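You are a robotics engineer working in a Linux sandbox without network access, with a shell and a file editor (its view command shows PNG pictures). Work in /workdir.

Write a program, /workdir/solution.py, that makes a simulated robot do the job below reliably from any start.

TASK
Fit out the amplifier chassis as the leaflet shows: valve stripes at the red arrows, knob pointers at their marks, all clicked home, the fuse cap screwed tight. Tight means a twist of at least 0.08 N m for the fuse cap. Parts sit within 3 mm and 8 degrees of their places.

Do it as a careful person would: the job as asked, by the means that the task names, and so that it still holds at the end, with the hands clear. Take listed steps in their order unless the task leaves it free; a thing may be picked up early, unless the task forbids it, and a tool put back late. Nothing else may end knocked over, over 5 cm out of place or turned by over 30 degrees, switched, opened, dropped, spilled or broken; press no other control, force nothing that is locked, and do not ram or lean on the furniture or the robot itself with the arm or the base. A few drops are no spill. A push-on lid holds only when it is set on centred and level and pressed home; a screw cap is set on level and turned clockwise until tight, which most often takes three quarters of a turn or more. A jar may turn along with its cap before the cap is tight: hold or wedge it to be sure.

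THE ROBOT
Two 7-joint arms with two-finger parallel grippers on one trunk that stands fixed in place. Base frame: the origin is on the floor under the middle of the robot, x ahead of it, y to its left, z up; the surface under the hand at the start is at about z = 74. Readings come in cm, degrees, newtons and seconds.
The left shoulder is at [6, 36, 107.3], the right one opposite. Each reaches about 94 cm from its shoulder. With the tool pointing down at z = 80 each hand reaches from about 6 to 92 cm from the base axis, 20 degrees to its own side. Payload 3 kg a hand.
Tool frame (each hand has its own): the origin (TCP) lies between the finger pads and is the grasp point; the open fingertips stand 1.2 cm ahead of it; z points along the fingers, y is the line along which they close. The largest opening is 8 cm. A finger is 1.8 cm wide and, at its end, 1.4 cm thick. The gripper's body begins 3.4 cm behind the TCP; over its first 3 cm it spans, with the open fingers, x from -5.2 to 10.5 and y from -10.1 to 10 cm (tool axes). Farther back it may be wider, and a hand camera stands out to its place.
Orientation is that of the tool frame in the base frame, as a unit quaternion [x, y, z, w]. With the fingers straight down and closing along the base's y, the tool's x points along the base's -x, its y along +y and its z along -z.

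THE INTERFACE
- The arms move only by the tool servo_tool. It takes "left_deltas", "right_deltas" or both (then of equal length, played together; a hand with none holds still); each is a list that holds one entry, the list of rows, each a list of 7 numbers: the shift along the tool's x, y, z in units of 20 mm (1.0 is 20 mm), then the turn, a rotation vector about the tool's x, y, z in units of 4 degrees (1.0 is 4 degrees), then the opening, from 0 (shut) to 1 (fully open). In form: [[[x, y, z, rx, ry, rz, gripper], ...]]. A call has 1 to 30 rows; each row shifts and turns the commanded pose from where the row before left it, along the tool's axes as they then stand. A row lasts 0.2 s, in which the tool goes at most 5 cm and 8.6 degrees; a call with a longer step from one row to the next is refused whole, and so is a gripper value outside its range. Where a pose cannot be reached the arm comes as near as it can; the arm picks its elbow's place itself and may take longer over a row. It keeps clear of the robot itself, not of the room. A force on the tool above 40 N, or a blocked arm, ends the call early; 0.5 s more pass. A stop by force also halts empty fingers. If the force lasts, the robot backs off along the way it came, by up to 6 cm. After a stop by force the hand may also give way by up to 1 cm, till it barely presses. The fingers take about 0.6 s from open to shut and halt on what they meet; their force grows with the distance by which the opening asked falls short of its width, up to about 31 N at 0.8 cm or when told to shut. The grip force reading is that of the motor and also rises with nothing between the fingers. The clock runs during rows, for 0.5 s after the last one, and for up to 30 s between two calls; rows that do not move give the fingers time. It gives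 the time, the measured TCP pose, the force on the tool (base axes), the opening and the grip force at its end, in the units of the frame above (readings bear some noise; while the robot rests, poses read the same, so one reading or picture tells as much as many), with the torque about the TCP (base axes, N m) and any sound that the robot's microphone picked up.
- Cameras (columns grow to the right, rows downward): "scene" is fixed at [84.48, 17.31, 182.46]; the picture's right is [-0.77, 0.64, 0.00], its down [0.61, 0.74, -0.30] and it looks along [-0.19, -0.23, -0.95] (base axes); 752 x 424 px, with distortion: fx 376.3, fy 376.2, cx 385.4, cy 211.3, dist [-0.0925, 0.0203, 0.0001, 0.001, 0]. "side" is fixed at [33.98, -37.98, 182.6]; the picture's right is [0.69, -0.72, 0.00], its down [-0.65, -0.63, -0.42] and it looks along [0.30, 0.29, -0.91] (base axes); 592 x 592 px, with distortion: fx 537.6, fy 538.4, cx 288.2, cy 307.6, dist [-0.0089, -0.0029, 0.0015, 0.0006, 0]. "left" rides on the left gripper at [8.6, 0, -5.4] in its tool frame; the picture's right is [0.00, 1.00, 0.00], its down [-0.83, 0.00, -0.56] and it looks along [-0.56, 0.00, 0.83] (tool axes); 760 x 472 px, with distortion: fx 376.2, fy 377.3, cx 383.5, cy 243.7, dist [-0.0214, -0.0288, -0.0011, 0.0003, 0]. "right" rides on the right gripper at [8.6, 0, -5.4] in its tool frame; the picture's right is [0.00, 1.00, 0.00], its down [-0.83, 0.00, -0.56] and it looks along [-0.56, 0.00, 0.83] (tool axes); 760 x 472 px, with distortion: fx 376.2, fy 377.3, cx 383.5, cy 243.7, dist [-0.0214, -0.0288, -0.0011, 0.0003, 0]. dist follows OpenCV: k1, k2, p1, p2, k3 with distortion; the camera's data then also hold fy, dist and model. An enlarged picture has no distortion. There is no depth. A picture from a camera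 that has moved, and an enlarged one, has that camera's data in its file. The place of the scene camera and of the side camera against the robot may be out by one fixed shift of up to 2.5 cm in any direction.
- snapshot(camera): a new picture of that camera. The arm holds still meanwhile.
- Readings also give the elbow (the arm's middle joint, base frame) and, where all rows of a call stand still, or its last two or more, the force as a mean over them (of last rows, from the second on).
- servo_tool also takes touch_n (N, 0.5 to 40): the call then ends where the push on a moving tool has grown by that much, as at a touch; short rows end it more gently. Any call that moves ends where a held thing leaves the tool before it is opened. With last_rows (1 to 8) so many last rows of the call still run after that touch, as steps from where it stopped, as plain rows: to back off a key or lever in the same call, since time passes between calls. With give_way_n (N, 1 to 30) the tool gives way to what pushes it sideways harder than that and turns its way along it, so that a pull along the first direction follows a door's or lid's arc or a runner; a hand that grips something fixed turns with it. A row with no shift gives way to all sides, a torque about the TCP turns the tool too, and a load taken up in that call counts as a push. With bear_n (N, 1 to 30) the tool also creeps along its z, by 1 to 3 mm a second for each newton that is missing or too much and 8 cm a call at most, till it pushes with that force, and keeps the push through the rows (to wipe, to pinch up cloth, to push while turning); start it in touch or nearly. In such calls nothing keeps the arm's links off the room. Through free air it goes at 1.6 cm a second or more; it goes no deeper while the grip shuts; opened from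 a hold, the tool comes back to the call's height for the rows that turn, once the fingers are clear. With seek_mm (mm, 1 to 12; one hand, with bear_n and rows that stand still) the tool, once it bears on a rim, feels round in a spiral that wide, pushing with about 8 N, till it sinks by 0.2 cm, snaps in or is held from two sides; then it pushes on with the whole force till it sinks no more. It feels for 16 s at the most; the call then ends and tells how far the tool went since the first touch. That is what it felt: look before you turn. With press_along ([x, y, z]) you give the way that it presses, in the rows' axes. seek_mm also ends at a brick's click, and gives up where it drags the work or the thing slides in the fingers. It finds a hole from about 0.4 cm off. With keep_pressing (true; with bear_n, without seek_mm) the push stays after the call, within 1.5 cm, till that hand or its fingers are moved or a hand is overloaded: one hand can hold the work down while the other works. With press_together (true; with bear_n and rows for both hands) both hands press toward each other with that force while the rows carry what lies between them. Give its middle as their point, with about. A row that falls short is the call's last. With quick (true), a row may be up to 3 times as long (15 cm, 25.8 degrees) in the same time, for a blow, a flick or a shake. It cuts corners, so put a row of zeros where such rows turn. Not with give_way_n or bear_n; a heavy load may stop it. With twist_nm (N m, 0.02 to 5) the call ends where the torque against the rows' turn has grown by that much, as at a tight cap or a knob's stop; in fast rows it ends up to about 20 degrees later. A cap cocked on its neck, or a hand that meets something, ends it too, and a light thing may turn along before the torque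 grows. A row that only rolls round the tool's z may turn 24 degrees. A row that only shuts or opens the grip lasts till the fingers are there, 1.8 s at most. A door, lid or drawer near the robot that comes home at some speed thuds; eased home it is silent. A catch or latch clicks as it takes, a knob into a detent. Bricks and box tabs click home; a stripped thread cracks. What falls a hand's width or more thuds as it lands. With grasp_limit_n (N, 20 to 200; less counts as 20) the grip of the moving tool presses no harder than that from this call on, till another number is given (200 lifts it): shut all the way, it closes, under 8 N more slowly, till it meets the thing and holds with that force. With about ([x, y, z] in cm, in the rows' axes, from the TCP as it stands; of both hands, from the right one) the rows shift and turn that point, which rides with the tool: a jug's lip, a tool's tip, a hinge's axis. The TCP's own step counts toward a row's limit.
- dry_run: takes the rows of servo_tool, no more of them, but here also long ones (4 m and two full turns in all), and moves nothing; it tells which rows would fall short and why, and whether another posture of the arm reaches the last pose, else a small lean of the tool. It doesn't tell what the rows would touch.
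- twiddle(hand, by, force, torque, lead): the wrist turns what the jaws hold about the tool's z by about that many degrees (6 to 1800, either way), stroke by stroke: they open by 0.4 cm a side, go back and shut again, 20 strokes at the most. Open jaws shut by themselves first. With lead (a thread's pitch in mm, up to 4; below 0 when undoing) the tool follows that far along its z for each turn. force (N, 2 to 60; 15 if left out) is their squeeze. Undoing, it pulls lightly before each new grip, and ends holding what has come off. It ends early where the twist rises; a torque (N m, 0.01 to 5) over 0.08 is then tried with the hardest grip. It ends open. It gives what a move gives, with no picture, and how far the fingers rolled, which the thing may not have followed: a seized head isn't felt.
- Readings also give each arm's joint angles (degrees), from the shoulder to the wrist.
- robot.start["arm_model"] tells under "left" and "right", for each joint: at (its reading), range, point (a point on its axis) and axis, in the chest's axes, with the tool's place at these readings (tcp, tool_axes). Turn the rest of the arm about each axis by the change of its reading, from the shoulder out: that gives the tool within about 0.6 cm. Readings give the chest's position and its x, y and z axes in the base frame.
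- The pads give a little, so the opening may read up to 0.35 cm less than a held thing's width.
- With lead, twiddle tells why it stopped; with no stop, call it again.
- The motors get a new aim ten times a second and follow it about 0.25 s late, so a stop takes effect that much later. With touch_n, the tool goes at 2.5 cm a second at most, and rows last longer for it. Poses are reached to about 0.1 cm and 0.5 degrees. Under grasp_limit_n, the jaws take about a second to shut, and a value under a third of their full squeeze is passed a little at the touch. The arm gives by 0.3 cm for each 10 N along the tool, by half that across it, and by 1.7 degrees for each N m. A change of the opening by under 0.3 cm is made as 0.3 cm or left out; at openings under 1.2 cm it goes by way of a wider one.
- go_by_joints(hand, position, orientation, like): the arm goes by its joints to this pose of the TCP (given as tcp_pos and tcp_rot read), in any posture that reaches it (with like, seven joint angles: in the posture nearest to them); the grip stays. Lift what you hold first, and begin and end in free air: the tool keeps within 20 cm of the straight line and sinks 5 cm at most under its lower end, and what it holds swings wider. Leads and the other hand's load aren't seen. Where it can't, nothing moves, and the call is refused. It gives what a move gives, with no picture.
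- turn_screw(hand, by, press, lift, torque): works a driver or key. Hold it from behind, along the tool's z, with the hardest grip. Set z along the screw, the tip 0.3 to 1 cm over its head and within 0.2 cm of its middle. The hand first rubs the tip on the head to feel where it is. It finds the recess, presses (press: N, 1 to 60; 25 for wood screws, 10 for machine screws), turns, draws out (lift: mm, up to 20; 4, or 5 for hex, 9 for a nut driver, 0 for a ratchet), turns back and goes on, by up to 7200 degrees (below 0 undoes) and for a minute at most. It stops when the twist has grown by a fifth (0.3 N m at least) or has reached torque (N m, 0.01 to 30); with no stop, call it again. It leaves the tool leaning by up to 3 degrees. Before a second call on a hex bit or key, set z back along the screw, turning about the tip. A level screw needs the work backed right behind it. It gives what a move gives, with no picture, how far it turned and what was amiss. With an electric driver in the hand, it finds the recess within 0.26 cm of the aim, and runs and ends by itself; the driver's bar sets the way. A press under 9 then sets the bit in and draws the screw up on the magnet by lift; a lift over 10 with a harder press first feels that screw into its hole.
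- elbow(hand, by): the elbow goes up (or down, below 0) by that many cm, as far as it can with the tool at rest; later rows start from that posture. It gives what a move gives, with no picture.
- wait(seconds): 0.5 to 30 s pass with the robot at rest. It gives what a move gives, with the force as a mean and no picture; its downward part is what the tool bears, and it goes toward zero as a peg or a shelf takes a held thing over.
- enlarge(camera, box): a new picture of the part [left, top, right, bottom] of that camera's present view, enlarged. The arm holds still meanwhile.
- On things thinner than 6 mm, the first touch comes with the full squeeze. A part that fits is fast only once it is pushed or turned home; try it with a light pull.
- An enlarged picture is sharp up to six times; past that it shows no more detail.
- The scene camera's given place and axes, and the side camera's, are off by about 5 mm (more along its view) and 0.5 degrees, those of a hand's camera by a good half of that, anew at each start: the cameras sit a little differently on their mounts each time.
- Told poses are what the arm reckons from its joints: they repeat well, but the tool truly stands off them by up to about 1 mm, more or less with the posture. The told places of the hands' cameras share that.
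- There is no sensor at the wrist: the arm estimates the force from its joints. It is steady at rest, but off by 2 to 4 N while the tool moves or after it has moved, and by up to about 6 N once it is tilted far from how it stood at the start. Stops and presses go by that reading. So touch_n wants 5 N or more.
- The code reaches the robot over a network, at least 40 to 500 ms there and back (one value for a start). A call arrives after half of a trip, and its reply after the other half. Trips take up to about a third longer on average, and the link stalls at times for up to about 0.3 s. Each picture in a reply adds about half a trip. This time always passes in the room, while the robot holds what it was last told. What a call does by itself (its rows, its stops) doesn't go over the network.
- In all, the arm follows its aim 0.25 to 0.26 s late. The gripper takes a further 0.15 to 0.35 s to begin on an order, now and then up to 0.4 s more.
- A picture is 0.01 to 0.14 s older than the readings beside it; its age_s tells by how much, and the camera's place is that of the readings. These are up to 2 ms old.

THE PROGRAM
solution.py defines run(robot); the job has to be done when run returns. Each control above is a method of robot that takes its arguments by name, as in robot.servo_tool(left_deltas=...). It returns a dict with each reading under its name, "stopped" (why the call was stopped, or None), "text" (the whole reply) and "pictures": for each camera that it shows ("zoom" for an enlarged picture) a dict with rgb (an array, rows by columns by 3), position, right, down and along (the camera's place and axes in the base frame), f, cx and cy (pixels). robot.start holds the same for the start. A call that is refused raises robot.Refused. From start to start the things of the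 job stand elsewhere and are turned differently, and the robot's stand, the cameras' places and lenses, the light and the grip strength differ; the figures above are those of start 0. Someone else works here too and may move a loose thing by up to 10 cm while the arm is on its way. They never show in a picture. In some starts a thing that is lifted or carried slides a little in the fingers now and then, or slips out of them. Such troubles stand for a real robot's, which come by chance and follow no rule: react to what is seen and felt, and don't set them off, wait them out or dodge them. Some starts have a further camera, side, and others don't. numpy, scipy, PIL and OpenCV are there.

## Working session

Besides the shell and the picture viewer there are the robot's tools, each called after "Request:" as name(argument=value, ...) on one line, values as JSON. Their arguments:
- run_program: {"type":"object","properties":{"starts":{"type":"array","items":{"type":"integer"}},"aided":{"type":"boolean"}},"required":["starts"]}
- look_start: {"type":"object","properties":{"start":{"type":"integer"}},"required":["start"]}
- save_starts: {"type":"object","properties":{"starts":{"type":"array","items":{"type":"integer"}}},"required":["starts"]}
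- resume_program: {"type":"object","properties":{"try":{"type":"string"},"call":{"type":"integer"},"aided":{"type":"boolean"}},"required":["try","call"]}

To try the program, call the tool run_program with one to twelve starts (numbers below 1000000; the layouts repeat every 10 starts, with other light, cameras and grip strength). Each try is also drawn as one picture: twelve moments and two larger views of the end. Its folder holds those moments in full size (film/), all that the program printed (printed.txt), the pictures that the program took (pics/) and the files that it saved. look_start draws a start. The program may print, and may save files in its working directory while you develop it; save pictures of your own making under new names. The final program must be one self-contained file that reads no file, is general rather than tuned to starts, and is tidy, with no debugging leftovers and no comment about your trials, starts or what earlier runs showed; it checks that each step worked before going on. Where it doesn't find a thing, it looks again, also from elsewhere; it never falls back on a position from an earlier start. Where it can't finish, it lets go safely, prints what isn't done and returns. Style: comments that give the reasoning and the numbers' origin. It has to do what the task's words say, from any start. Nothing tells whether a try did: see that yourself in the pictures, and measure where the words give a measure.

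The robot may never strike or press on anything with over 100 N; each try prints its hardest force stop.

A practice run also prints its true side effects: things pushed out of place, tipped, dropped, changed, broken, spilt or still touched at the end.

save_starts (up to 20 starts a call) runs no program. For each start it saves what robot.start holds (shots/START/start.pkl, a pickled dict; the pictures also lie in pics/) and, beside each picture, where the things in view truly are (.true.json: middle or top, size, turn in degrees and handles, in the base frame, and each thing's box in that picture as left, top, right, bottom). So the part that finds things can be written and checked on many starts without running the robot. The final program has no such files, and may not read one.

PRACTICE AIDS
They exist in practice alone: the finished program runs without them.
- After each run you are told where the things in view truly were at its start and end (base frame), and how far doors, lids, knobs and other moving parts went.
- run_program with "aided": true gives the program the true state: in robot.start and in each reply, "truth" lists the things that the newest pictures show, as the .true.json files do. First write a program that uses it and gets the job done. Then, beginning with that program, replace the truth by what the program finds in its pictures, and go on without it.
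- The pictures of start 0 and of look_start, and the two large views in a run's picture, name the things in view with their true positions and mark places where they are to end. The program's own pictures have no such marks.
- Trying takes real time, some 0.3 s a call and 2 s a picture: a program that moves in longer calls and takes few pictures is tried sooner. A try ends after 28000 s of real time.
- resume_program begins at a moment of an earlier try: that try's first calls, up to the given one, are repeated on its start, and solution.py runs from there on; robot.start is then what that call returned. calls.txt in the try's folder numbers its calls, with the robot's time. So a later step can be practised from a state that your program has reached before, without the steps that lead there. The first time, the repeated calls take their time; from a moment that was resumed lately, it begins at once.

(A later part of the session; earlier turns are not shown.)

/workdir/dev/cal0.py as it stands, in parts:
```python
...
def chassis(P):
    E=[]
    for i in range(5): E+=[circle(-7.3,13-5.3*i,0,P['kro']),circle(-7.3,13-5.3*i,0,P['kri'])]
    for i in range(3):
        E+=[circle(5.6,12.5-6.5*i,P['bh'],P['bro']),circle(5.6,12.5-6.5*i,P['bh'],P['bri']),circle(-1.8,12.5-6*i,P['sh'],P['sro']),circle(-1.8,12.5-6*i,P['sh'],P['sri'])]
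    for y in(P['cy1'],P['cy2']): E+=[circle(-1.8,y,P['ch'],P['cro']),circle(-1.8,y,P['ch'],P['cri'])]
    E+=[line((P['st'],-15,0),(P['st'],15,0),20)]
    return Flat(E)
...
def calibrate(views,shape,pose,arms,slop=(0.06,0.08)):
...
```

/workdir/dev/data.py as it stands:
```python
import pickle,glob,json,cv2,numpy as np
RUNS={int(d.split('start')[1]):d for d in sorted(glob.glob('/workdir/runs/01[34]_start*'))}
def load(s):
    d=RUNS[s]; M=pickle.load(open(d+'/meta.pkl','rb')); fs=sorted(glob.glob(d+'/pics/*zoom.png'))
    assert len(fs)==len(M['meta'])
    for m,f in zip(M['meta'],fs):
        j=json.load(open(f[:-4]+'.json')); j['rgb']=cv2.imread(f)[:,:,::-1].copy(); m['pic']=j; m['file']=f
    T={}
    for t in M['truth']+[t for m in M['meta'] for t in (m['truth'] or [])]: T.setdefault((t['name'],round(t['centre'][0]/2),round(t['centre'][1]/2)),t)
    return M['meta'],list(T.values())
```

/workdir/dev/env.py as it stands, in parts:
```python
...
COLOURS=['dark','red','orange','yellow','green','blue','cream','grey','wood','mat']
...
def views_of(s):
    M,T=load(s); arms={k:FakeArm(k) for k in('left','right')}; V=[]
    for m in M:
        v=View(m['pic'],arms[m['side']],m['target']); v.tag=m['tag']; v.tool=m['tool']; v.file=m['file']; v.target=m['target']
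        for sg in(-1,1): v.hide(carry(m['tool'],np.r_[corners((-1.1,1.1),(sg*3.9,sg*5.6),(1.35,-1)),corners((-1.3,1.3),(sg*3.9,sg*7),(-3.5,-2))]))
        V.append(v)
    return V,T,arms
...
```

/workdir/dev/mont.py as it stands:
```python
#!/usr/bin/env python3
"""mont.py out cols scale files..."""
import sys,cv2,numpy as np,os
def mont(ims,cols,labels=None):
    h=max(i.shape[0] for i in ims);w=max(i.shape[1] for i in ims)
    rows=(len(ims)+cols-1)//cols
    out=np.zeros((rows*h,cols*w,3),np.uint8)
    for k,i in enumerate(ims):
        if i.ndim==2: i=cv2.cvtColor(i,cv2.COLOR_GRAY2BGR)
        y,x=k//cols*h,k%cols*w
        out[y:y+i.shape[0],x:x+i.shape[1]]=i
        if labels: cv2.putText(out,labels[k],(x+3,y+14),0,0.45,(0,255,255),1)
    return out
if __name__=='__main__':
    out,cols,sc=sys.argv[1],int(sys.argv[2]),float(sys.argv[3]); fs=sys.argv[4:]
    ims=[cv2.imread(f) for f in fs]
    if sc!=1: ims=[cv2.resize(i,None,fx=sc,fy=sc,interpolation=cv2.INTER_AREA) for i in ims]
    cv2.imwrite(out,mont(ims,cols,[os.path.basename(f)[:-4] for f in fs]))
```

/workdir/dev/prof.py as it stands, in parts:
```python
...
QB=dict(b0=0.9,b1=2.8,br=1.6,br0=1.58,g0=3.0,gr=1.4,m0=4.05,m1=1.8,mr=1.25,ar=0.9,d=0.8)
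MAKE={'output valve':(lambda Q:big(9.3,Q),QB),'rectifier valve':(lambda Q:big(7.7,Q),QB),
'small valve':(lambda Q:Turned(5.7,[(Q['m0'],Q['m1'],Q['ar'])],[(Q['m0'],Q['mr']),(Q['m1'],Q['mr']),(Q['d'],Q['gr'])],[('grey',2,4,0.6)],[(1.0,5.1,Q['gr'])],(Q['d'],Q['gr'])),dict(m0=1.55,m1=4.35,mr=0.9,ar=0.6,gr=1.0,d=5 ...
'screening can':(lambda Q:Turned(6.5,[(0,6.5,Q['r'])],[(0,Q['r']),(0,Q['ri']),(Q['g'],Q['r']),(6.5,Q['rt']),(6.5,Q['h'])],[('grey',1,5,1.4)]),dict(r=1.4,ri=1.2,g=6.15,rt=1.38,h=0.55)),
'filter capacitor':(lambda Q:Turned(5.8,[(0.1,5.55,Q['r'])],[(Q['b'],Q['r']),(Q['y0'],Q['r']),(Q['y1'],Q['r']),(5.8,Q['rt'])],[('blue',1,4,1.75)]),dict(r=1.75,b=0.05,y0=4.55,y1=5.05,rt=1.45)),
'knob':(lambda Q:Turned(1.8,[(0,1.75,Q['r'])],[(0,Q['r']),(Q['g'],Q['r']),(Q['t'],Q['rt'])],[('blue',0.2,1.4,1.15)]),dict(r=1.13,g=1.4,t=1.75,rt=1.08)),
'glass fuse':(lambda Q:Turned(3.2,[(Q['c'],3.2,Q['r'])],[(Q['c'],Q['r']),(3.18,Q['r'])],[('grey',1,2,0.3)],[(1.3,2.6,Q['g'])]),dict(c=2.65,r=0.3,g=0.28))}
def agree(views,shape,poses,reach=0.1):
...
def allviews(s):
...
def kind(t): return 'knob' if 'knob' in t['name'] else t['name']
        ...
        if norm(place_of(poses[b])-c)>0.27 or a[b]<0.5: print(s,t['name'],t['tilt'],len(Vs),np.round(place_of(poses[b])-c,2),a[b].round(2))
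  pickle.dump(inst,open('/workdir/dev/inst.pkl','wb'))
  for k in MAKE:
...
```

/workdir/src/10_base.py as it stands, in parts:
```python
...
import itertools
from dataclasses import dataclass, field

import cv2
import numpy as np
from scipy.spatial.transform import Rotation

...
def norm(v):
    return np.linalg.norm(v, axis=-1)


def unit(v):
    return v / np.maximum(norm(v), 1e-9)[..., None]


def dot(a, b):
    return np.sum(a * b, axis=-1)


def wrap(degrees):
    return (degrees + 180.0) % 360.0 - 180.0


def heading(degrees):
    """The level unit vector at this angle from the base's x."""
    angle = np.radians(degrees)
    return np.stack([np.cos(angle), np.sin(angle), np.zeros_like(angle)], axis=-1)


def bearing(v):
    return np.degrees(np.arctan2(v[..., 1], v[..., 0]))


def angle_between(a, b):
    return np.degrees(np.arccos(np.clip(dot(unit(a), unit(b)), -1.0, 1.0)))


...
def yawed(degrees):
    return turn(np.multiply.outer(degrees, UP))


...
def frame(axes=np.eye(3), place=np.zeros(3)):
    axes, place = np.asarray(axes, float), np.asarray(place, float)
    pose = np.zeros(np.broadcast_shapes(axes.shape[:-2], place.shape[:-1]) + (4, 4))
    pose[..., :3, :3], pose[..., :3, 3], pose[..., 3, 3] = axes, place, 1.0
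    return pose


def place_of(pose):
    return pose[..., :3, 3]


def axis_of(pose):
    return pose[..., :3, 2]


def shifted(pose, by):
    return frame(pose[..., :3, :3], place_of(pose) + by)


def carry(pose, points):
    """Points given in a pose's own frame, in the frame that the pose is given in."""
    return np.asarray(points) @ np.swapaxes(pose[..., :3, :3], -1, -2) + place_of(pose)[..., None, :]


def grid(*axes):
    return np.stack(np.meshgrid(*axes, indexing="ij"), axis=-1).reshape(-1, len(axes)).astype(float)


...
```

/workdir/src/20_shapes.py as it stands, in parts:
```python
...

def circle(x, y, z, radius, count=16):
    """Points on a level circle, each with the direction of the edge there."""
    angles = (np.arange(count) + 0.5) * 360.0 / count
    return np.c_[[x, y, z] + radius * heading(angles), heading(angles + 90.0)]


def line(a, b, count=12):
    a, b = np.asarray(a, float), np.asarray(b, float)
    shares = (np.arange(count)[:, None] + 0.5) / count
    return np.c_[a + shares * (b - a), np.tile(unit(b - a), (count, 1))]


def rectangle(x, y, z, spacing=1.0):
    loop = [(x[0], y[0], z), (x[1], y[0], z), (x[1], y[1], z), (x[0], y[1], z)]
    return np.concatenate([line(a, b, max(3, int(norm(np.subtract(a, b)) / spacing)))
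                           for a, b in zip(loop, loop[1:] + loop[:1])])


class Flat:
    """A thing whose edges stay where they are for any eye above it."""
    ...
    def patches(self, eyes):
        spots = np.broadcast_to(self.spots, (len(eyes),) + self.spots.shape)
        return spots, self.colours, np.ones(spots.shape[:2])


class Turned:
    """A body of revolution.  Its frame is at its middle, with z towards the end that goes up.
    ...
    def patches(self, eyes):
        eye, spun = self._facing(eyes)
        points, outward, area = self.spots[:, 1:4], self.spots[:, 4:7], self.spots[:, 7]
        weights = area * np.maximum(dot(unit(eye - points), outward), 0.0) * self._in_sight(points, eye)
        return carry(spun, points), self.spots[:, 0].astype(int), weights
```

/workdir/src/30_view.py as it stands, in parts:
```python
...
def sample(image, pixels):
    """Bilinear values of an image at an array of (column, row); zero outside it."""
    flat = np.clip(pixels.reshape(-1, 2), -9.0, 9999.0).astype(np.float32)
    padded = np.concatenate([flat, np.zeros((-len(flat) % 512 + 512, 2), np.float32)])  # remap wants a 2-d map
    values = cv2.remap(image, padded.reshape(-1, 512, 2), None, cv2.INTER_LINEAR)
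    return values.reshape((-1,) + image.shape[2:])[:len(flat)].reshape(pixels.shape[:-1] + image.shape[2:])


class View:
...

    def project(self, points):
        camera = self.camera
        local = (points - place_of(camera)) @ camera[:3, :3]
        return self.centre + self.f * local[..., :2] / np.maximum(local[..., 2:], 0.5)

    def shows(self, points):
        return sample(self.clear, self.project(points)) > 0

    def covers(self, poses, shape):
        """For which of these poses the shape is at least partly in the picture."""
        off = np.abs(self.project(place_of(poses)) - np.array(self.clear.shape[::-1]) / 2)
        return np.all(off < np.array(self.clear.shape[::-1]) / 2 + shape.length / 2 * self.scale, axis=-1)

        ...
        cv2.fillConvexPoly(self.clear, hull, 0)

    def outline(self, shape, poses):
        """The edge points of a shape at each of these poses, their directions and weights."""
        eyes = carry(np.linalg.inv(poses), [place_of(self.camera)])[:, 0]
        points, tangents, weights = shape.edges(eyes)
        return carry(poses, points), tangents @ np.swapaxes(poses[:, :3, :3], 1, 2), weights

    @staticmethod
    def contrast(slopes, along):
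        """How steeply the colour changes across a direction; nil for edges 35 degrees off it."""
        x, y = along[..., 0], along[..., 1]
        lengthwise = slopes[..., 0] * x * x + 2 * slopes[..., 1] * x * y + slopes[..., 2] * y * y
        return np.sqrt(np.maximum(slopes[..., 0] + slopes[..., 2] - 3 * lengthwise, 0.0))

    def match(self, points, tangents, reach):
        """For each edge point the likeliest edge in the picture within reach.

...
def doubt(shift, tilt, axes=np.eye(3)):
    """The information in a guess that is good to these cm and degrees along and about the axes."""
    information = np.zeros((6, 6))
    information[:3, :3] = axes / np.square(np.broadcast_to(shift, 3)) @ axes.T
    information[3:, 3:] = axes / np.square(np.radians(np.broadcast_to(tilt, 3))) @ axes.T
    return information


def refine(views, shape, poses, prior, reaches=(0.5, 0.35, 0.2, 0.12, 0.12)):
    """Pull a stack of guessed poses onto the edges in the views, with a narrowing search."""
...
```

View /workdir/pics/a.png

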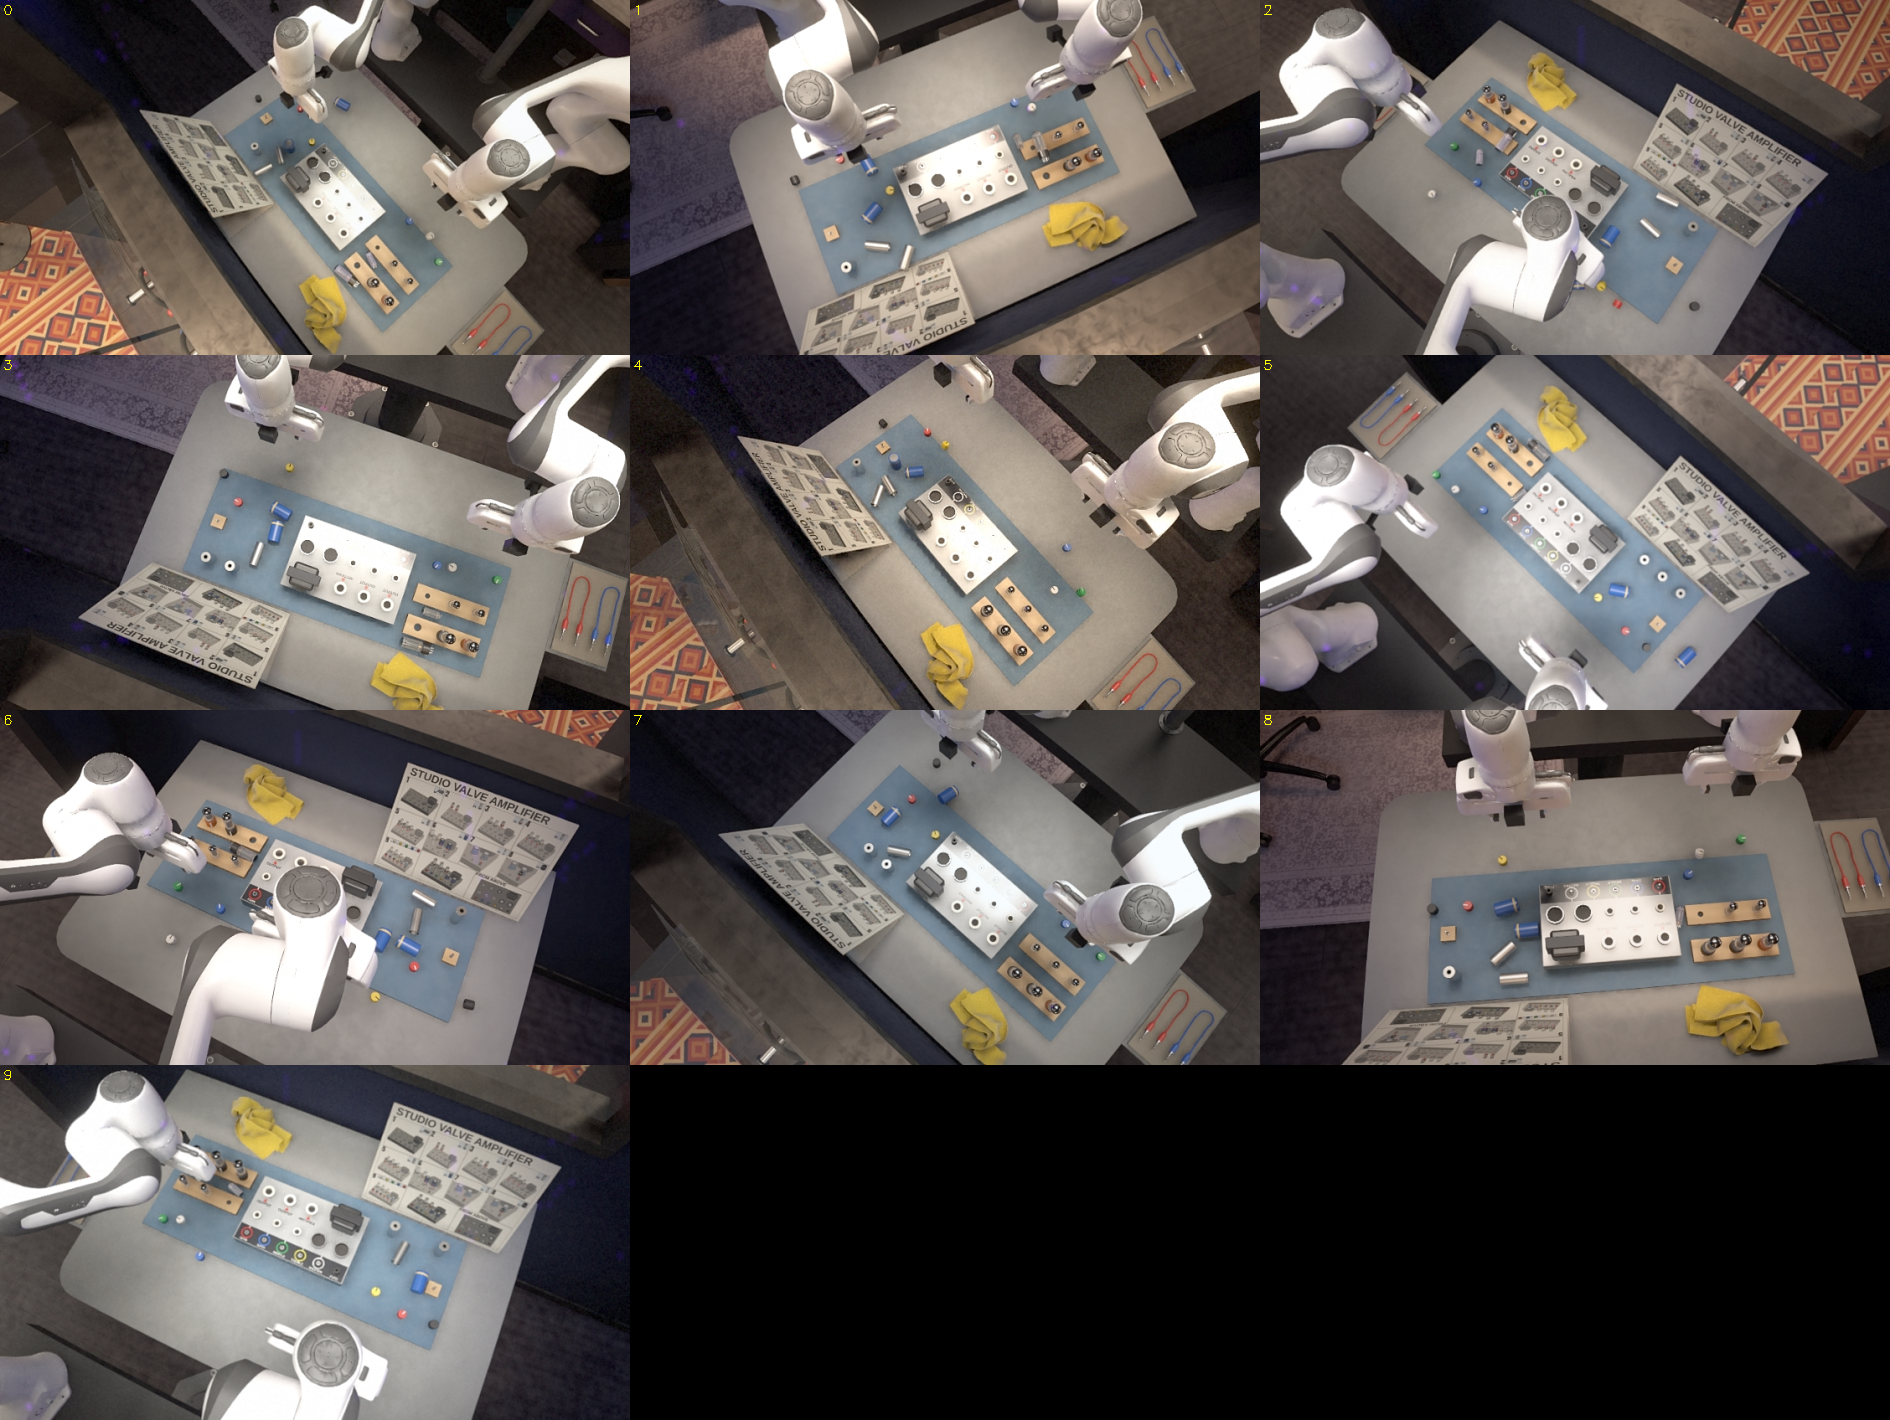

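```bash
cd /workdir; cat > dev/t.py <<'E'
exec(open("/workdir/dev/prof.py").read().rsplit("if __name__",1)[0])
D={2:[(1675,84),(1828,173),(1757,245),(1633,163)],5:[(1680,456),(1810,573),(1731,613),(1627,518)],6:[(407,763),(579,825),(521,922),(373,864)],9:[(394,1103),(561,1167),(501,1253),(362,1196)],3:[(256,688),(78,623),(151,563),(290,614)],4:[(820,557),(737,436),(815,446),(891,546)],7:[(845,955),(718,833),(803,823),(904,918)]}
A=np.zeros((4,3,3));b=np.zeros((4,3))
for s,pts in D.items():
    j=json.load(open(RUNS[s]+'/pics/000_scene.json')); M,T=load(s); C=np.array([t['centre'] for t in T if 'chassis' in t['name']][0]); C[2]=79.3
    u=(np.array(pts,float)-[630*(s%3),355*(s//3)])*752/630
    n=cv2.undistortPoints(u[:,None],np.array([[j['f'],0,j['cx']],[0,j['fy'],j['cy']],[0,0,1]]),np.array(j['dist']))[:,0]
    d=unit(np.c_[n,np.ones(4)]@np.array([j['right'],j['down'],j['along']])); o=np.array(j['position'])-C
    for k in range(4): Pm=np.eye(3)-np.outer(d[k],d[k]); A[k]+=Pm; b[k]+=Pm@o
print(np.linalg.solve(A,b[...,None])[...,0].round(1))
V,T,arms,pose=allviews(4)
def ortho(V,axes,origin,nx,ny,res):
    g=grid(np.arange(nx),np.arange(ny)); X=origin+res*(g[:,:1]*axes[0]+g[:,1:]*axes[1])
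    out=np.zeros((len(X),3),np.uint8); best=np.full(len(X),1e9)
    for v in V:
        u=v.project(X); d=norm(u-[380,236])+1e6*(~v.shows(X)); m=(d<best)&(d<1e5); out[m]=sample(v.rgb,u)[m]; best[m]=d[m]
    return out.reshape(nx,ny,3)[:,:,::-1]
c=place_of(pose); E=np.eye(3)
a=ortho(V,-E,c+[16,46,-3.3],440,640,0.05)
b=ortho(V,-E,c+[6,-33,-3.3],440,440,0.025)
m=ortho(V,-E,c+[30,55,-4.5],600,1100,0.1)
im=np.zeros((1040,1100,3),np.uint8); im[:440,:640]=a; im[:440,650:1090]=b; im[440:]=m
cv2.imwrite('pics/a.png',(255*(im/255.)**0.7).astype(np.uint8))
E
python3 dev/t.py
```

```text
[[ 31.4 -11.5  22.4]
 [ 31.7 -53.2  23. ]
 [ 16.3 -53.3  -0.8]
 [ 16.9 -11.5  -3.4]]
```

View /workdir/pics/a.png

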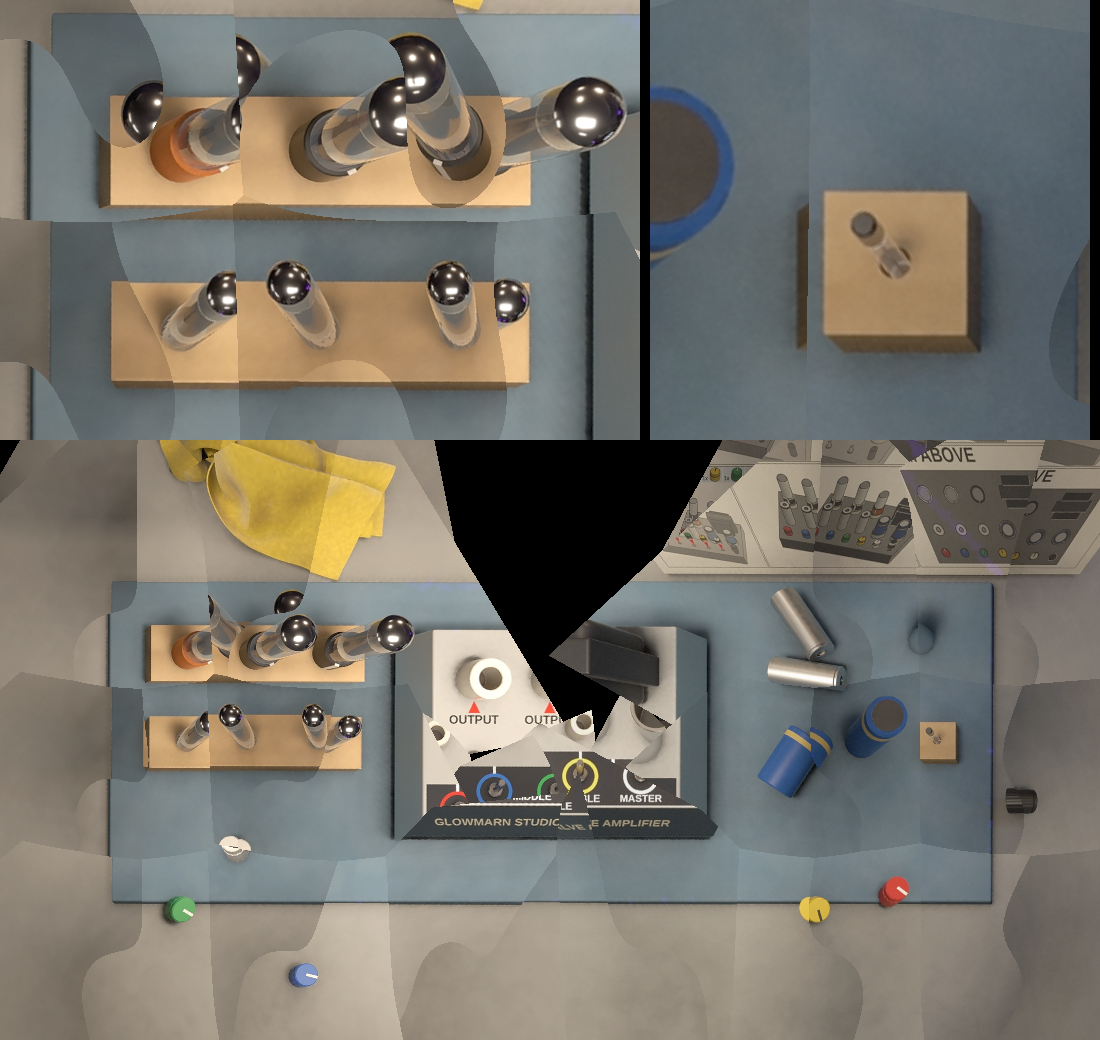

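```bash
cd /workdir; cat > src/25_things.py <<'E'


# ---------------------------------------------------------------------------------------------
# The things of the job.  Their sizes were measured in close pictures from the hands' cameras.
# ---------------------------------------------------------------------------------------------

@dataclass(eq=False)
class Kind:
    name: str
    shape: Turned
    body: tuple              # (from, to, radius) of the stretches of its hull, from the foot up
    stations: tuple          # heights on its axis at which the fingers may take it
    sunk: float = 0.0        # how deep its foot lies under the top of the holder that it comes in
    mark: str = ""           # "stripe" or "pointer"; that lies on the +x side of the part's frame
    ink: int = 1             # 1 for a light mark, -1 for a dark one
    topsy: bool = False      # whether it can stand on its head

    @property
    def length(self):
        return self.shape.length

    @property
    def radius(self):
        return max(radius for _, _, radius in self.body)

    def radius_at(self, height):
        return max(radius for z0, z1, radius in self.body if z0 <= height <= z1)

    def foot(self, pose):
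        return place_of(pose) - self.length / 2 * axis_of(pose)

    def hull(self, pose):
        """Points on the rims of its stretches."""
        rims = [circle(0, 0, z - self.length / 2, radius, 12)[:, :3] for z0, z1, radius in self.body for z in (z0, z1)]
        return carry(pose, np.concatenate(rims))


def large_valve(name, length, colour):
    mica, dome = length - 1.75, length - 0.8
    shape = Turned(length, solids=[(0.9, 2.9, 1.58), (4.13, mica, 0.86)], glass=[(3.0, dome, 1.36)], dome=(dome, 1.36),
                   rings=[(0.9, 1.57), (2.9, 1.58), (3.0, 1.36), (4.13, 1.25), (mica, 1.25), (dome, 1.36)],
                   paint=[(colour, 0.9, 2.9, 1.58)])
    return Kind(name, shape, ((0.0, 0.9, 1.0), (0.9, 2.9, 1.58), (2.9, length, 1.36)),
                stations=(length - 1.5, length - 2.5, length / 2), sunk=0.9, mark="stripe")


def knob(name, colour, length=1.8, radius=1.13, **more):
    shape = Turned(length, solids=[(0.0, length - 0.45, radius), (length - 0.45, length - 0.03, radius - 0.04)],
                   rings=[(0.0, radius), (length - 0.45, radius), (length - 0.03, radius - 0.04)],
                   paint=[(colour, 0.0, length - 0.2, radius), (colour, length, length, 0.7)])
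    return Kind(name, shape, ((0.0, length, radius),), stations=(length - 0.7, length - 0.3), topsy=True, **more)


OUTPUT_VALVE = large_valve("output valve", 9.3, "dark")
RECTIFIER = large_valve("rectifier valve", 7.7, "orange")
SMALL_VALVE = Kind("small valve",
                   Turned(5.7, solids=[(1.75, 4.46, 0.62)], glass=[(0.7, 5.3, 0.96)], dome=(5.3, 0.96),
                          rings=[(1.75, 0.9), (4.46, 0.9), (5.3, 0.96)], paint=[("grey", 1.9, 4.3, 0.62)]),
                   ((0.0, 0.7, 0.6), (0.7, 5.7, 0.98)), stations=(4.5, 3.7, 2.9), sunk=0.7)
CAN = Kind("screening can",
           Turned(6.5, solids=[(0.0, 6.5, 1.38)], paint=[("grey", 6.5, 6.5, 0.95)],
                  rings=[(0.0, 1.38), (0.0, 1.17), (6.17, 1.38), (6.5, 1.37), (6.5, 0.49)]),
           ((0.0, 6.5, 1.39),), stations=(5.3, 4.3, 3.3), topsy=True)
CAPACITOR = Kind("filter capacitor",
                 Turned(5.8, solids=[(0.06, 5.55, 1.74)], rings=[(0.06, 1.74), (4.64, 1.74), (5.15, 1.74), (5.8, 1.35)],
                        paint=[("blue", 0.3, 4.4, 1.74), ("yellow", 4.8, 5.0, 1.74)]),
                 ((0.0, 5.8, 1.75),), stations=(4.6, 3.8, 2.9), topsy=True)
FUSE = Kind("fuse",
            Turned(3.2, solids=[(0.0, 0.5, 0.3), (2.7, 3.2, 0.3)], glass=[(0.5, 2.7, 0.28)],
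                   rings=[(0.5, 0.3), (2.7, 0.3), (3.2, 0.3)], paint=[("grey", 2.7, 3.2, 0.3)]),
            ((0.0, 3.2, 0.3),), stations=(3.0,), sunk=1.2)
FUSE_CAP = knob("fuse cap", "dark", length=2.15, radius=1.17)
KNOBS = [knob(f"{name} knob", colour, mark="pointer", ink=ink) for name, colour, ink in
         [("red", "red", 1), ("blue", "blue", 1), ("green", "green", 1), ("yellow", "yellow", -1), ("white", "cream", -1)]]
E
sed -i "s/^COLOURS=.*/COLOURS=['dark','red','orange','yellow','green','blue','cream','grey','wood','mat']/" dev/env.py
cat > dev/t.py <<'E'
exec(open("/workdir/dev/prof.py").read().rsplit("if __name__",1)[0])
inst=pickle.load(open('/workdir/dev/inst.pkl','rb'))
K={'output valve':OUTPUT_VALVE,'rectifier valve':RECTIFIER,'small valve':SMALL_VALVE,'screening can':CAN,'filter capacitor':CAPACITOR,'glass fuse':FUSE,'red pointer knob':KNOBS[0],'blue pointer knob':KNOBS[1],'green pointer knob':KNOBS[2]}
S={}
for s in RUNS:
    V,T,arms=views_of(s); C=np.array([t['centre'] for t in T if 'chassis' in t['name']][0]); C[2]=79.3
    pose,_,_=calibrate([v for v in V if v.tag=='cal'],chassis(P),frame(place=C),list(arms.values()))
    V=[v for v in V if v.tag!='wide']
    for a in arms.values():
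        X=carry(pose,np.c_[grid([-4.5,1.5],np.arange(-2,15,2.)),np.zeros(18)])
        c=np.concatenate([sample(v.rgb,v.project(X))[v.shows(X)] for v in V if v.arm is a and v.tag=='cal']).astype(float); c=c[c.max(1)<245]
        a.white=np.median(c/c[:,1:2],0)
    print(s,[a.white.round(2) for a in arms.values()])
    for v in V:
        if v.tag!='survey': continue
        im=cv2.GaussianBlur(v.rgb,(0,0),1.5).astype(np.float32)/v.arm.white.astype(np.float32)
        bg=cv2.resize(cv2.medianBlur(cv2.resize(v.rgb.max(2),None,fx=1/8,fy=1/8,interpolation=cv2.INTER_AREA),21),v.rgb.shape[1::-1]).astype(np.float32)
        lg=np.log(im+8); F=np.dstack([lg[...,0]-lg[...,1],lg[...,2]-lg[...,1],np.log((im.max(2)+8)/(bg+8))])
        def add(n,X):
            X=np.array(X,float); m=v.shows(X)
            if m.any(): S.setdefault(n,[]).append(sample(F,v.project(X))[m])
        for (ss,n,c),(k,p,a,t) in inst.items():
            if ss==s and a>0.55 and n in K:
                X,col,w=K[n].shape.patches(carry(np.linalg.inv(p),[place_of(v.camera)])); X=carry(p,X[0])
                for cc in set(col):
                    m=(col==cc)&(w[0]>0.02)
                    if m.any(): add((n[:9],COLOURS[cc],int(t['tilt']>20)),X[m])
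        add('wood',carry(pose,[(-0.5,26.5,-3.3),(-2.5,33.5,-3.3),(-1.8,-38,-3.3),(0.5,-40.2,-3.3)]))
        add('mat',carry(pose,[(-13,y,-4.5) for y in range(-12,13,4)]+[(x,42,-4.5) for x in range(-12,13,4)]+[(x,-43,-4.5) for x in range(-12,13,4)]))
        add('table',carry(pose,[(-27,y,-5.3) for y in range(-40,41,8)]+[(x,47,-5.3) for x in range(-12,13,4)]))
        add('cloth',carry(pose,[(22,26,-4),(24,28,-4),(21,24,-4)]))
        if s%10==4:
            add('yknob',carry(pose,[(-16.8,-26.0,-3),(-16.5,-26.6,-3)])); add('wknob',carry(pose,[(-10.4,31.6,-2.7),(-10.9,31.3,-2.7)])); add('cap',carry(pose,[(-6,-47,-4),(-5.6,-47.3,-4)]))
np.set_printoptions(precision=2,suppress=True,linewidth=200)
for k in sorted(S,key=str):
    x=np.concatenate(S[k]); print(str(k).ljust(30),len(x),*np.quantile(x,[.1,.5,.9],axis=0).T)
E
python3 dev/t.py
```

```text
3 [array([1.03, 1.  , 0.93]), array([1.07, 1.  , 0.91])]
0 [array([1.11, 1.  , 0.85]), array([1.08, 1.  , 0.86])]
1 [array([1.09, 1.  , 0.9 ]), array([1.05, 1.  , 0.94])]
11 [array([1.07, 1.  , 0.92]), array([1.07, 1.  , 0.95])]
14 [array([0.97, 1.  , 1.05]), array([1.01, 1.  , 1.06])]
17 [array([1.06, 1.  , 0.94]), array([1.02, 1.  , 0.98])]
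2 [array([1.06, 1.  , 0.94]), array([1.05, 1.  , 0.92])]
4 [array([1.09, 1.  , 0.88]), array([1.08, 1.  , 0.89])]
5 [array([1.04, 1.  , 0.96]), array([1.03, 1.  , 0.94])]
6 [array([1.07, 1.  , 0.94]), array([1.02, 1.  , 0.98])]
7 [array([1.04, 1.  , 0.94]), array([1.03, 1.  , 0.95])]
8 [array([1.06, 1.  , 0.95]), array([1.02, 1.  , 0.96])]
9 [array([0.98, 1.  , 0.98]), array([1.  , 1.  , 0.98])]
('blue poin', 'blue', 0)       803 [-0.53 -0.4  -0.19] [0.32 0.54 0.62] [-0.57 -0.22  0.47]
('filter ca', 'blue', 0)       111 [-0.58 -0.47 -0.36] [0.43 0.55 0.7 ] [-0.54 -0.29 -0.06]
('filter ca', 'blue', 1)       908 [-0.65 -0.56 -0.27] [0.49 0.64 0.71] [-0.14  0.19  0.4 ]
('filter ca', 'yellow', 0)     99 [-0.09 -0.    0.08] [-0.19 -0.02  0.15] [-0.51 -0.26 -0.02]
('filter ca', 'yellow', 1)     900 [0.09 0.13 0.15] [-0.59 -0.5  -0.32] [-0.02  0.39  0.57]
('glass fus', 'grey', 0)       49 [0.1  0.15 0.17] [-0.22 -0.17 -0.1 ] [-0.15 -0.02  0.09]
('green poi', 'green', 0)      740 [-0.88 -0.7  -0.4 ] [-0.59 -0.41 -0.14] [-0.69 -0.37  0.25]
('green poi', 'green', 1)      141 [-0.92 -0.7  -0.41] [-0.6  -0.47 -0.21] [-0.77 -0.23  0.14]
('output va', 'dark', 0)       924 [0.1  0.22 0.27] [-0.4 -0.3 -0.1] [-0.95 -0.67 -0.05]
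('output va', 'dark', 1)       229 [0.01 0.06 0.15] [-0.17 -0.02  0.02] [-1.26 -0.84 -0.24]
('rectifier', 'orange', 0)     628 [0.23 0.57 0.68] [-0.84 -0.63 -0.28] [-0.23 -0.08  0.11]
('red point', 'red', 0)        870 [0.41 0.87 1.16] [-0.09  0.03  0.16] [-0.69 -0.22  0.49]
('red point', 'red', 1)        66 [0.61 1.15 1.35] [-0.14 -0.07 -0.03] [-0.31  0.14  0.42]
('screening', 'grey', 0)       321 [0.   0.02 0.07] [-0.05 -0.    0.03] [-0.14  0.23  0.57]
('screening', 'grey', 1)       148 [-0.27 -0.22 -0.07] [0.07 0.17 0.21] [-0.58 -0.24 -0.12]
('small val', 'grey', 0)       1400 [0.   0.12 0.19] [-0.21 -0.11  0.01] [-0.69 -0.39 -0.11]
('small val', 'grey', 1)       257 [-0.02  0.    0.02] [-0.02  0.    0.02] [-0.25 -0.04  0.17]
cap                            20 [0.   0.03 0.05] [-0.02  0.01  0.06] [-1.04 -0.75 -0.26]
cloth                          86 [0.17 0.19 0.21] [-1.14 -1.06 -0.78] [-0.15 -0.04  0.09]
mat                            1291 [-0.23 -0.21 -0.18] [0.13 0.15 0.2 ] [-0.03  0.05  0.1 ]
table                          920 [0.   0.01 0.03] [-0.05 -0.03 -0.01] [-0.08 -0.04  0.01]
wknob                          24 [-0.08  0.01  0.03] [-0.03 -0.02  0.04] [0.33 0.64 0.72]
wood                           284 [0.17 0.2  0.23] [-0.35 -0.31 -0.25] [0.1  0.37 0.49]
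yknob                          22 [0.1  0.15 0.16] [-1.54 -1.11 -1.  ] [0.43 0.5  0.59]
```

```bash
cd /workdir; python3 - <<'E'
import re
p='src/10_base.py'; s=open(p).read()
s=s.replace("from dataclasses import dataclass, field\n","from dataclasses import dataclass\nfrom functools import cached_property\n")
open(p,'w').write(s)
p='src/20_shapes.py'; s=open(p).read()
s=s.replace('''def circle(x, y''','''# Colours as (hue, its tolerance, least and most saturation, least and most lightness).  Hue and
# saturation are the angle and length of (log R/G, log B/G) after white balance; lightness is the
# log of the brightness over that of the surroundings.  The limits hold nine tenths of each paint.
PAINTS = {"red": (0, 22, 0.35, 9, -9, 9), "orange": (-48, 15, 0.55, 9, -9, 9), "yellow": (-80, 15, 0.4, 9, -9, 9),
          "green": (-150, 25, 0.35, 9, -9, 9), "blue": (130, 17, 0.36, 9, -9, 9), "mat": (143, 18, 0.14, 0.4, -9, 9),
          "wood": (-57, 16, 0.24, 0.55, -9, 9), "grey": (0, 999, -9, 0.25, -9, 9), "dark": (0, 999, -9, 0.5, -9, -0.3),
          "cream": (0, 999, -9, 0.18, 0.2, 9)}
COLOURS = list(PAINTS)


def circle(x, y''',1)
open(p,'w').write(s)

p='src/30_view.py'; s=open(p).read()
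s=s.replace('''    def project(self, points):''','''    @cached_property
    def paints(self):
        """For each of the colours how well each pixel fits it, 0 to 1, at half the size."""
        small = cv2.pyrDown(self.rgb)
        around = cv2.medianBlur(cv2.resize(small.max(2), None, fx=0.25, fy=0.25, interpolation=cv2.INTER_AREA), 21)
        red, green, blue = np.log(small / self.arm.white + 8.0).astype(np.float32).transpose(2, 0, 1)
        hue, saturation = np.degrees(np.arctan2(blue - green, red - green)), np.hypot(blue - green, red - green)
        light = np.log((small.max(2) + 8.0) / (cv2.resize(around, hue.shape[::-1]) + 8.0)).astype(np.float32)
        inside = [np.minimum.reduce([(within - np.abs(wrap(hue - tone))) / 10, (saturation - pale) / 0.1,
                                     (rich - saturation) / 0.1, (light - dim) / 0.2, (bright - light) / 0.2])
                  for tone, within, pale, rich, dim, bright in PAINTS.values()]
        return np.clip(np.array(inside) + 0.5, 0.0, 1.0).astype(np.float16)

    @cached_property
    def layers(self):
        """Half-size maps for a coarse search: nearness to an edge for 8 directions, then the colours."""
        maps, slopes = [], cv2.pyrDown(self.slopes)
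        for along in heading(np.arange(8) * 22.5).astype(np.float32):
            steep = self.contrast(slopes, along) ** 2
            near = grown = steep / (steep + self.faint ** 2) * self.clear[::2, ::2]
            for step in range(1, 6):
                grown = cv2.dilate(grown, cv2.getStructuringElement(step % 2, (3, 3)))
                near = np.maximum(near, grown * (1 - step / 7))
            maps.append(near)
        return (255 * np.concatenate([maps, self.paints])).astype(np.uint8)

    def project(self, points):''')
s=s.replace('''    @staticmethod
    def contrast''','''    def coat(self, shape, poses):
        """The painted spots of a shape at each of these poses, their colours and weights."""
        eyes = carry(np.linalg.inv(poses), [place_of(self.camera)])[:, 0]
        points, colours, weights = shape.patches(eyes)
        return carry(poses, points), np.broadcast_to(colours, weights.shape), weights

    def lookup(self, maps, points, layers, weights, offsets=np.zeros((1, 3))):
        """Weighted sums of map values, and of the weights in sight, for each pose and each offset of it."""
        pose, point = np.nonzero(weights > 0)
        camera = self.camera
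        x, y, z = (((points[pose, point] - place_of(camera)) @ camera[:3, :3]).T.astype(np.float32)[:, :, None]
                   + (offsets @ camera[:3, :3]).T.astype(np.float32)[:, None])
        z = np.float32(self.f / 2) / np.maximum(z, 0.5)
        column, row = (np.clip(a * z + np.float32(c / 2 + 0.5), 0, size - 1).astype(np.int32)
                       for a, c, size in zip((x, y), self.centre, maps.shape[:0:-1]))
        pixel = row * maps.shape[2] + column
        seen = np.ascontiguousarray(self.clear[::2, ::2]).take(pixel).astype(np.float32)
        values = maps.take(pixel + (layers[pose, point] * maps[0].size)[:, None]) * seen
        summing = sparse.csr_matrix((weights[pose, point], (pose, np.arange(len(pose)))), (len(points), len(pose)))
        return np.array([summing @ values, summing @ seen])

    @staticmethod
    def contrast''')
s+='''

def verdict(edges, paint):
    """A score from 0 to 1 out of the (fitting, seen) sums.  What is hardly seen scores little."""
    return edges[0] / (edges[1] + 10.0) * (0.4 + 0.6 * (paint[0] + 0.05) / (paint[1] + 0.05))


def sweep(views, shape, poses, offsets):
    """Coarse scores of a shape for each pose, shifted by each offset."""
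    edges, paint = np.zeros((2, 2, len(poses), len(offsets)))
    for view in views:
        points, tangents, weights = view.outline(shape, poses)
        along = view.project(points + 0.01 * tangents) - view.project(points)
        edges += view.lookup(view.layers, points, np.rint(bearing(along) / 22.5).astype(int) % 8, weights, offsets)
        points, colours, weights = view.coat(shape, poses)
        paint += view.lookup(view.layers, points, colours + 8, weights, offsets)
    edges[0] /= 255
    paint[0] /= 255
    return verdict(edges, paint)


def agreement(views, shape, poses, reach=0.12):
    """Fine scores of a shape at these poses."""
    edges, paint = np.zeros((2, 2, len(poses)))
    for view in views:
        near = view.covers(poses, shape)
        if near.any():
            # Each picture may be out by about a millimetre against the others.
            own = refine([view], shape, poses[near], doubt(0.06, 0.5), (1.5 * reach,))
            points, tangents, weights = view.outline(shape, own)
            weights = weights * view.shows(points)
            edges[:, near] += [dot(weights, view.match(points, tangents, reach)[2]), weights.sum(1)]
            paint[:, near] += view.lookup(view.paints, *view.coat(shape, own))[..., 0]
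    return verdict(edges, paint)


def distinct(poses, scores, most, apart=1.0, turned=25.0, axis=2):
    """The indices of the best poses, leaving out those that are much like a better one."""
    order, chosen = np.argsort(-scores), []
    while len(order) and len(chosen) < most:
        best = poses[order[0]]
        chosen.append(order[0])
        order = order[(norm(place_of(poses[order]) - place_of(best)) > apart)
                      | (angle_between(poses[order, :3, axis], best[:3, axis]) > turned)]
    return np.array(chosen, int)
'''
open(p,'w').write(s)
p='src/10_base.py'; s=open(p).read()
s=s.replace("from scipy.spatial","from scipy import sparse\nfrom scipy.spatial")
open(p,'w').write(s)
E
sed -i "/^COLOURS=/d" dev/env.py
cat >> src/25_things.py <<'E'


@dataclass(eq=False)
class Seat:
    kind: Kind
    spot: tuple              # on the chassis' top, in the chassis' frame
    mouth: float             # height over the top at which the part's foot first meets something
    depth: float             # height of its foot over the top when it is home
    facing: float = None     # where its mark has to point, from the chassis' x

    def pose(self, chassis, foot=None, spin=None):
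        """The part's pose when home, or with its foot at another height or with another spin."""
        height = (self.depth if foot is None else foot) + self.kind.length / 2
        return chassis @ frame(yawed((self.facing or 0.0) if spin is None else spin), [*self.spot, height])


# The chassis' frame is at the middle of its top, with x from the knobs to the large valves.
LARGE_SOCKETS = [(5.6, 12.5), (5.6, 6.0), (5.6, -0.5)]
SMALL_SOCKETS = [(-1.8, 12.5), (-1.8, 6.5), (-1.8, 0.5)]
CLAMPS = [(-1.8, -5.8), (-1.8, -12.4)]
SHAFTS = [(-7.3, 13.0 - 5.3 * k) for k in range(5)]
HOLDER = (-7.6, -13.5)
TRANSFORMER = ((2.8, 10.0), (-15.0, -6.5), (0.0, 6.1))

# The leaflet's steps, in its order.  Stripes face the arrows in front of the sockets; the knobs'
# marks lie behind them.
SEATS = [*(Seat(kind, spot, 1.24, 0.35, 180.0) for kind, spot in zip((OUTPUT_VALVE, OUTPUT_VALVE, RECTIFIER), LARGE_SOCKETS)),
         *(Seat(SMALL_VALVE, spot, 0.84, 0.35) for spot in SMALL_SOCKETS),
         *(Seat(CAN, spot, 6.05, 0.15) for spot in SMALL_SOCKETS),
         *(Seat(CAPACITOR, spot, 1.5, 0.1) for spot in CLAMPS),
         Seat(FUSE, HOLDER, 2.2, 0.1), Seat(FUSE_CAP, HOLDER, 3.3, 1.52),
         *(Seat(kind, spot, 1.42, 0.4, 0.0) for kind, spot in zip(KNOBS, SHAFTS))]

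CHASSIS = Flat([*(circle(*spot, 0.0, r) for spot in SHAFTS for r in (1.569, 1.248)),
                *(circle(*spot, 1.24, r) for spot in LARGE_SOCKETS for r in (1.686, 0.957)),
                *(circle(*spot, 0.84, r) for spot in SMALL_SOCKETS for r in (1.109, 0.647)),
                *(circle(*spot, 1.49, r) for spot in CLAMPS for r in (2.084, 1.847)),
                line((-5.14, -15, 0), (-5.14, 15, 0), 20)])
CHASSIS_OUTLINE = Flat([rectangle((-10, 10), (-16, 16), 0.0), line((-5.14, -15, 0), (-5.14, 15, 0), 30),
                        *(circle(*spot, 0.0, 1.4, 8) for spot in SHAFTS),
                        *(circle(*spot, 1.24, 0.96, 8) for spot in LARGE_SOCKETS),
                        *(circle(*spot, 1.49, 1.85, 12) for spot in CLAMPS)])
CHASSIS_HEIGHT, MAT_HEIGHT, HOLDER_HEIGHT = 4.5, 0.8, 1.2


@dataclass(eq=False)
class Holder:
    """A wooden block with holes, in which parts come.  Its frame is at the middle of its top."""
    width: float
    length: float
    holes: tuple
    bore: float
    takes: tuple

    @cached_property
    def shape(self):
        x, y = self.width / 2, self.length / 2
        spots = grid([0.5 - x, x - 0.5], np.linspace(0.5 - y, y - 0.5, 8), [0.0])
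        return Flat([rectangle((-x, x), (-y, y), 0.0, 0.5)], [("wood", spots)])


HOLDERS = [Holder(5.4, 21.0, (-7.0, 0.0, 7.0), 1.1, (OUTPUT_VALVE, RECTIFIER)),
           Holder(5.0, 21.0, (-7.0, 0.0, 7.0), 0.7, (SMALL_VALVE,)),
           Holder(3.6, 3.6, (0.0,), 0.4, (FUSE,))]

# An A3 sheet that leans back by 30 degrees; its frame is on the table under the middle of its foot.
LEAFLET_CORNERS = np.array([(0.0, -21.0, 1.0), (0.0, 21.0, 1.0), (14.85, 21.0, 26.7), (14.85, -21.0, 26.7)])
LEAFLET = Flat([line(a, b, 30) for a, b in zip(LEAFLET_CORNERS, np.roll(LEAFLET_CORNERS, 1, 0))])
E
cat > dev/t.py <<'E'
exec(open("/workdir/dev/env.py").read())
np.set_printoptions(precision=2,suppress=True,linewidth=200)
for s in RUNS:
    V,T,arms=views_of(s); C=np.array([t['centre'] for t in T if 'chassis' in t['name']][0]); C[2]=79.3
    for W in ([V[0]],[V[19]]):
        t0=time.time()
        poses=frame(yawed(np.arange(0,360,5.)),[70,0,79.3]); cells=grid(np.arange(-25,26,10),np.arange(-30,31,10),[0]); off=grid(np.arange(-4.5,5),np.arange(-4.5,5),[0])
        PP=[];SS=[]
        for c in cells:
            sc=sweep(W,CHASSIS_OUTLINE,shifted(poses,c),off); PP.append(shifted(poses,c+off[sc.argmax(1)])); SS.append(sc.max(1))
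        PP=np.concatenate(PP);SS=np.concatenate(SS); i=distinct(PP,SS,8,2,10,0)
        R=refine(W,CHASSIS_OUTLINE,PP[i],doubt((2,2,1),(0.1,0.1,5)),(1.2,0.8,0.5,0.3)); a=agreement(W,CHASSIS_OUTLINE,R,0.25)
        print(s,SS[i][:3],a.max().round(2),a.argmax(),np.sort(a)[-3:-1],place_of(R[a.argmax()])-C,bearing(R[a.argmax()][:3,0]).round(1),round(time.time()-t0,1))
E
python3 dev/t.py
```

```text
3 [0.89 0.76 0.71] 0.89 0 [0.53 0.62] [-0.31 -0.17  0.89] 0.3 3.4
3 [0.92 0.74 0.74] 0.92 0 [0.55 0.55] [ 0.02 -0.15 -0.19] 0.2 2.4
0 [0.87 0.74 0.73] 0.88 0 [0.52 0.56] [ 0.2  -0.1   0.06] 0.4 1.7
0 [0.89 0.7  0.68] 0.89 0 [0.53 0.54] [-0.22  0.24  0.45] -0.1 1.8
1 [0.88 0.74 0.7 ] 0.87 0 [0.51 0.57] [ 0.12  0.1  -0.22] 0.2 2.0
1 [0.88 0.7  0.7 ] 0.89 0 [0.53 0.63] [ 0.03 -0.19  0.36] 0.1 1.9
11 [0.8  0.68 0.63] 0.86 0 [0.49 0.49] [ 0.64 -0.52 -0.14] -0.4 1.8
11 [0.84 0.68 0.68] 0.89 0 [0.54 0.55] [ 0.51  0.31 -0.13] -0.1 2.0
14 [0.85 0.72 0.72] 0.88 0 [0.53 0.59] [ 0.41  0.22 -0.06] -0.2 2.0
14 [0.88 0.72 0.71] 0.92 0 [0.54 0.57] [-0.6  -0.17  0.38] 0.4 1.9
17 [0.9  0.75 0.74] 0.86 0 [0.5  0.57] [ 0.17 -0.42  0.15] 0.1 2.4
17 [0.88 0.7  0.66] 0.89 0 [0.53 0.57] [ 0.4  -0.26 -0.05] -0.1 2.4
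2 [0.87 0.72 0.72] 0.89 0 [0.51 0.58] [ 0.62 -0.41 -0.07] -0.2 2.2
2 [0.86 0.69 0.69] 0.89 0 [0.54 0.55] [ 0.65  0.22 -1.24] 0.1 1.7
4 [0.9  0.79 0.77] 0.91 0 [0.55 0.61] [0.01 0.12 0.1 ] -0.2 1.9
4 [0.92 0.73 0.71] 0.94 0 [0.57 0.6 ] [-0.08 -0.66  0.38] -0.1 2.1
5 [0.88 0.69 0.67] 0.88 0 [0.51 0.52] [ 0.18 -0.79 -0.08] -0.4 1.8
5 [0.89 0.72 0.71] 0.91 0 [0.54 0.54] [ 0.38  0.18 -0.66] -0.2 1.9
6 [0.83 0.74 0.68] 0.87 0 [0.49 0.63] [ 0.79 -0.15 -0.15] 0.6 1.9
6 [0.84 0.67 0.65] 0.9 0 [0.51 0.54] [ 0.44  0.24 -0.03] -0.2 2.0
7 [0.9  0.75 0.74] 0.87 0 [0.52 0.58] [-0.01  0.25  0.09] -0.4 2.0
7 [0.91 0.71 0.7 ] 0.9 0 [0.56 0.56] [0.17 0.37 0.11] -0.3 2.4
8 [0.91 0.74 0.72] 0.88 0 [0.52 0.58] [ 0.18 -0.6  -0.32] -0.2 2.4
8 [0.92 0.74 0.71] 0.91 0 [0.49 0.55] [-0.05  0.22  0.43] -0.7 2.2
9 [0.89 0.79 0.73] 0.89 0 [0.53 0.61] [-0.08 -0.38 -0.29] 0.4 1.7
9 [0.91 0.72 0.72] 0.91 0 [0.55 0.58] [0.09 0.14 0.06] -0.2 1.9
```

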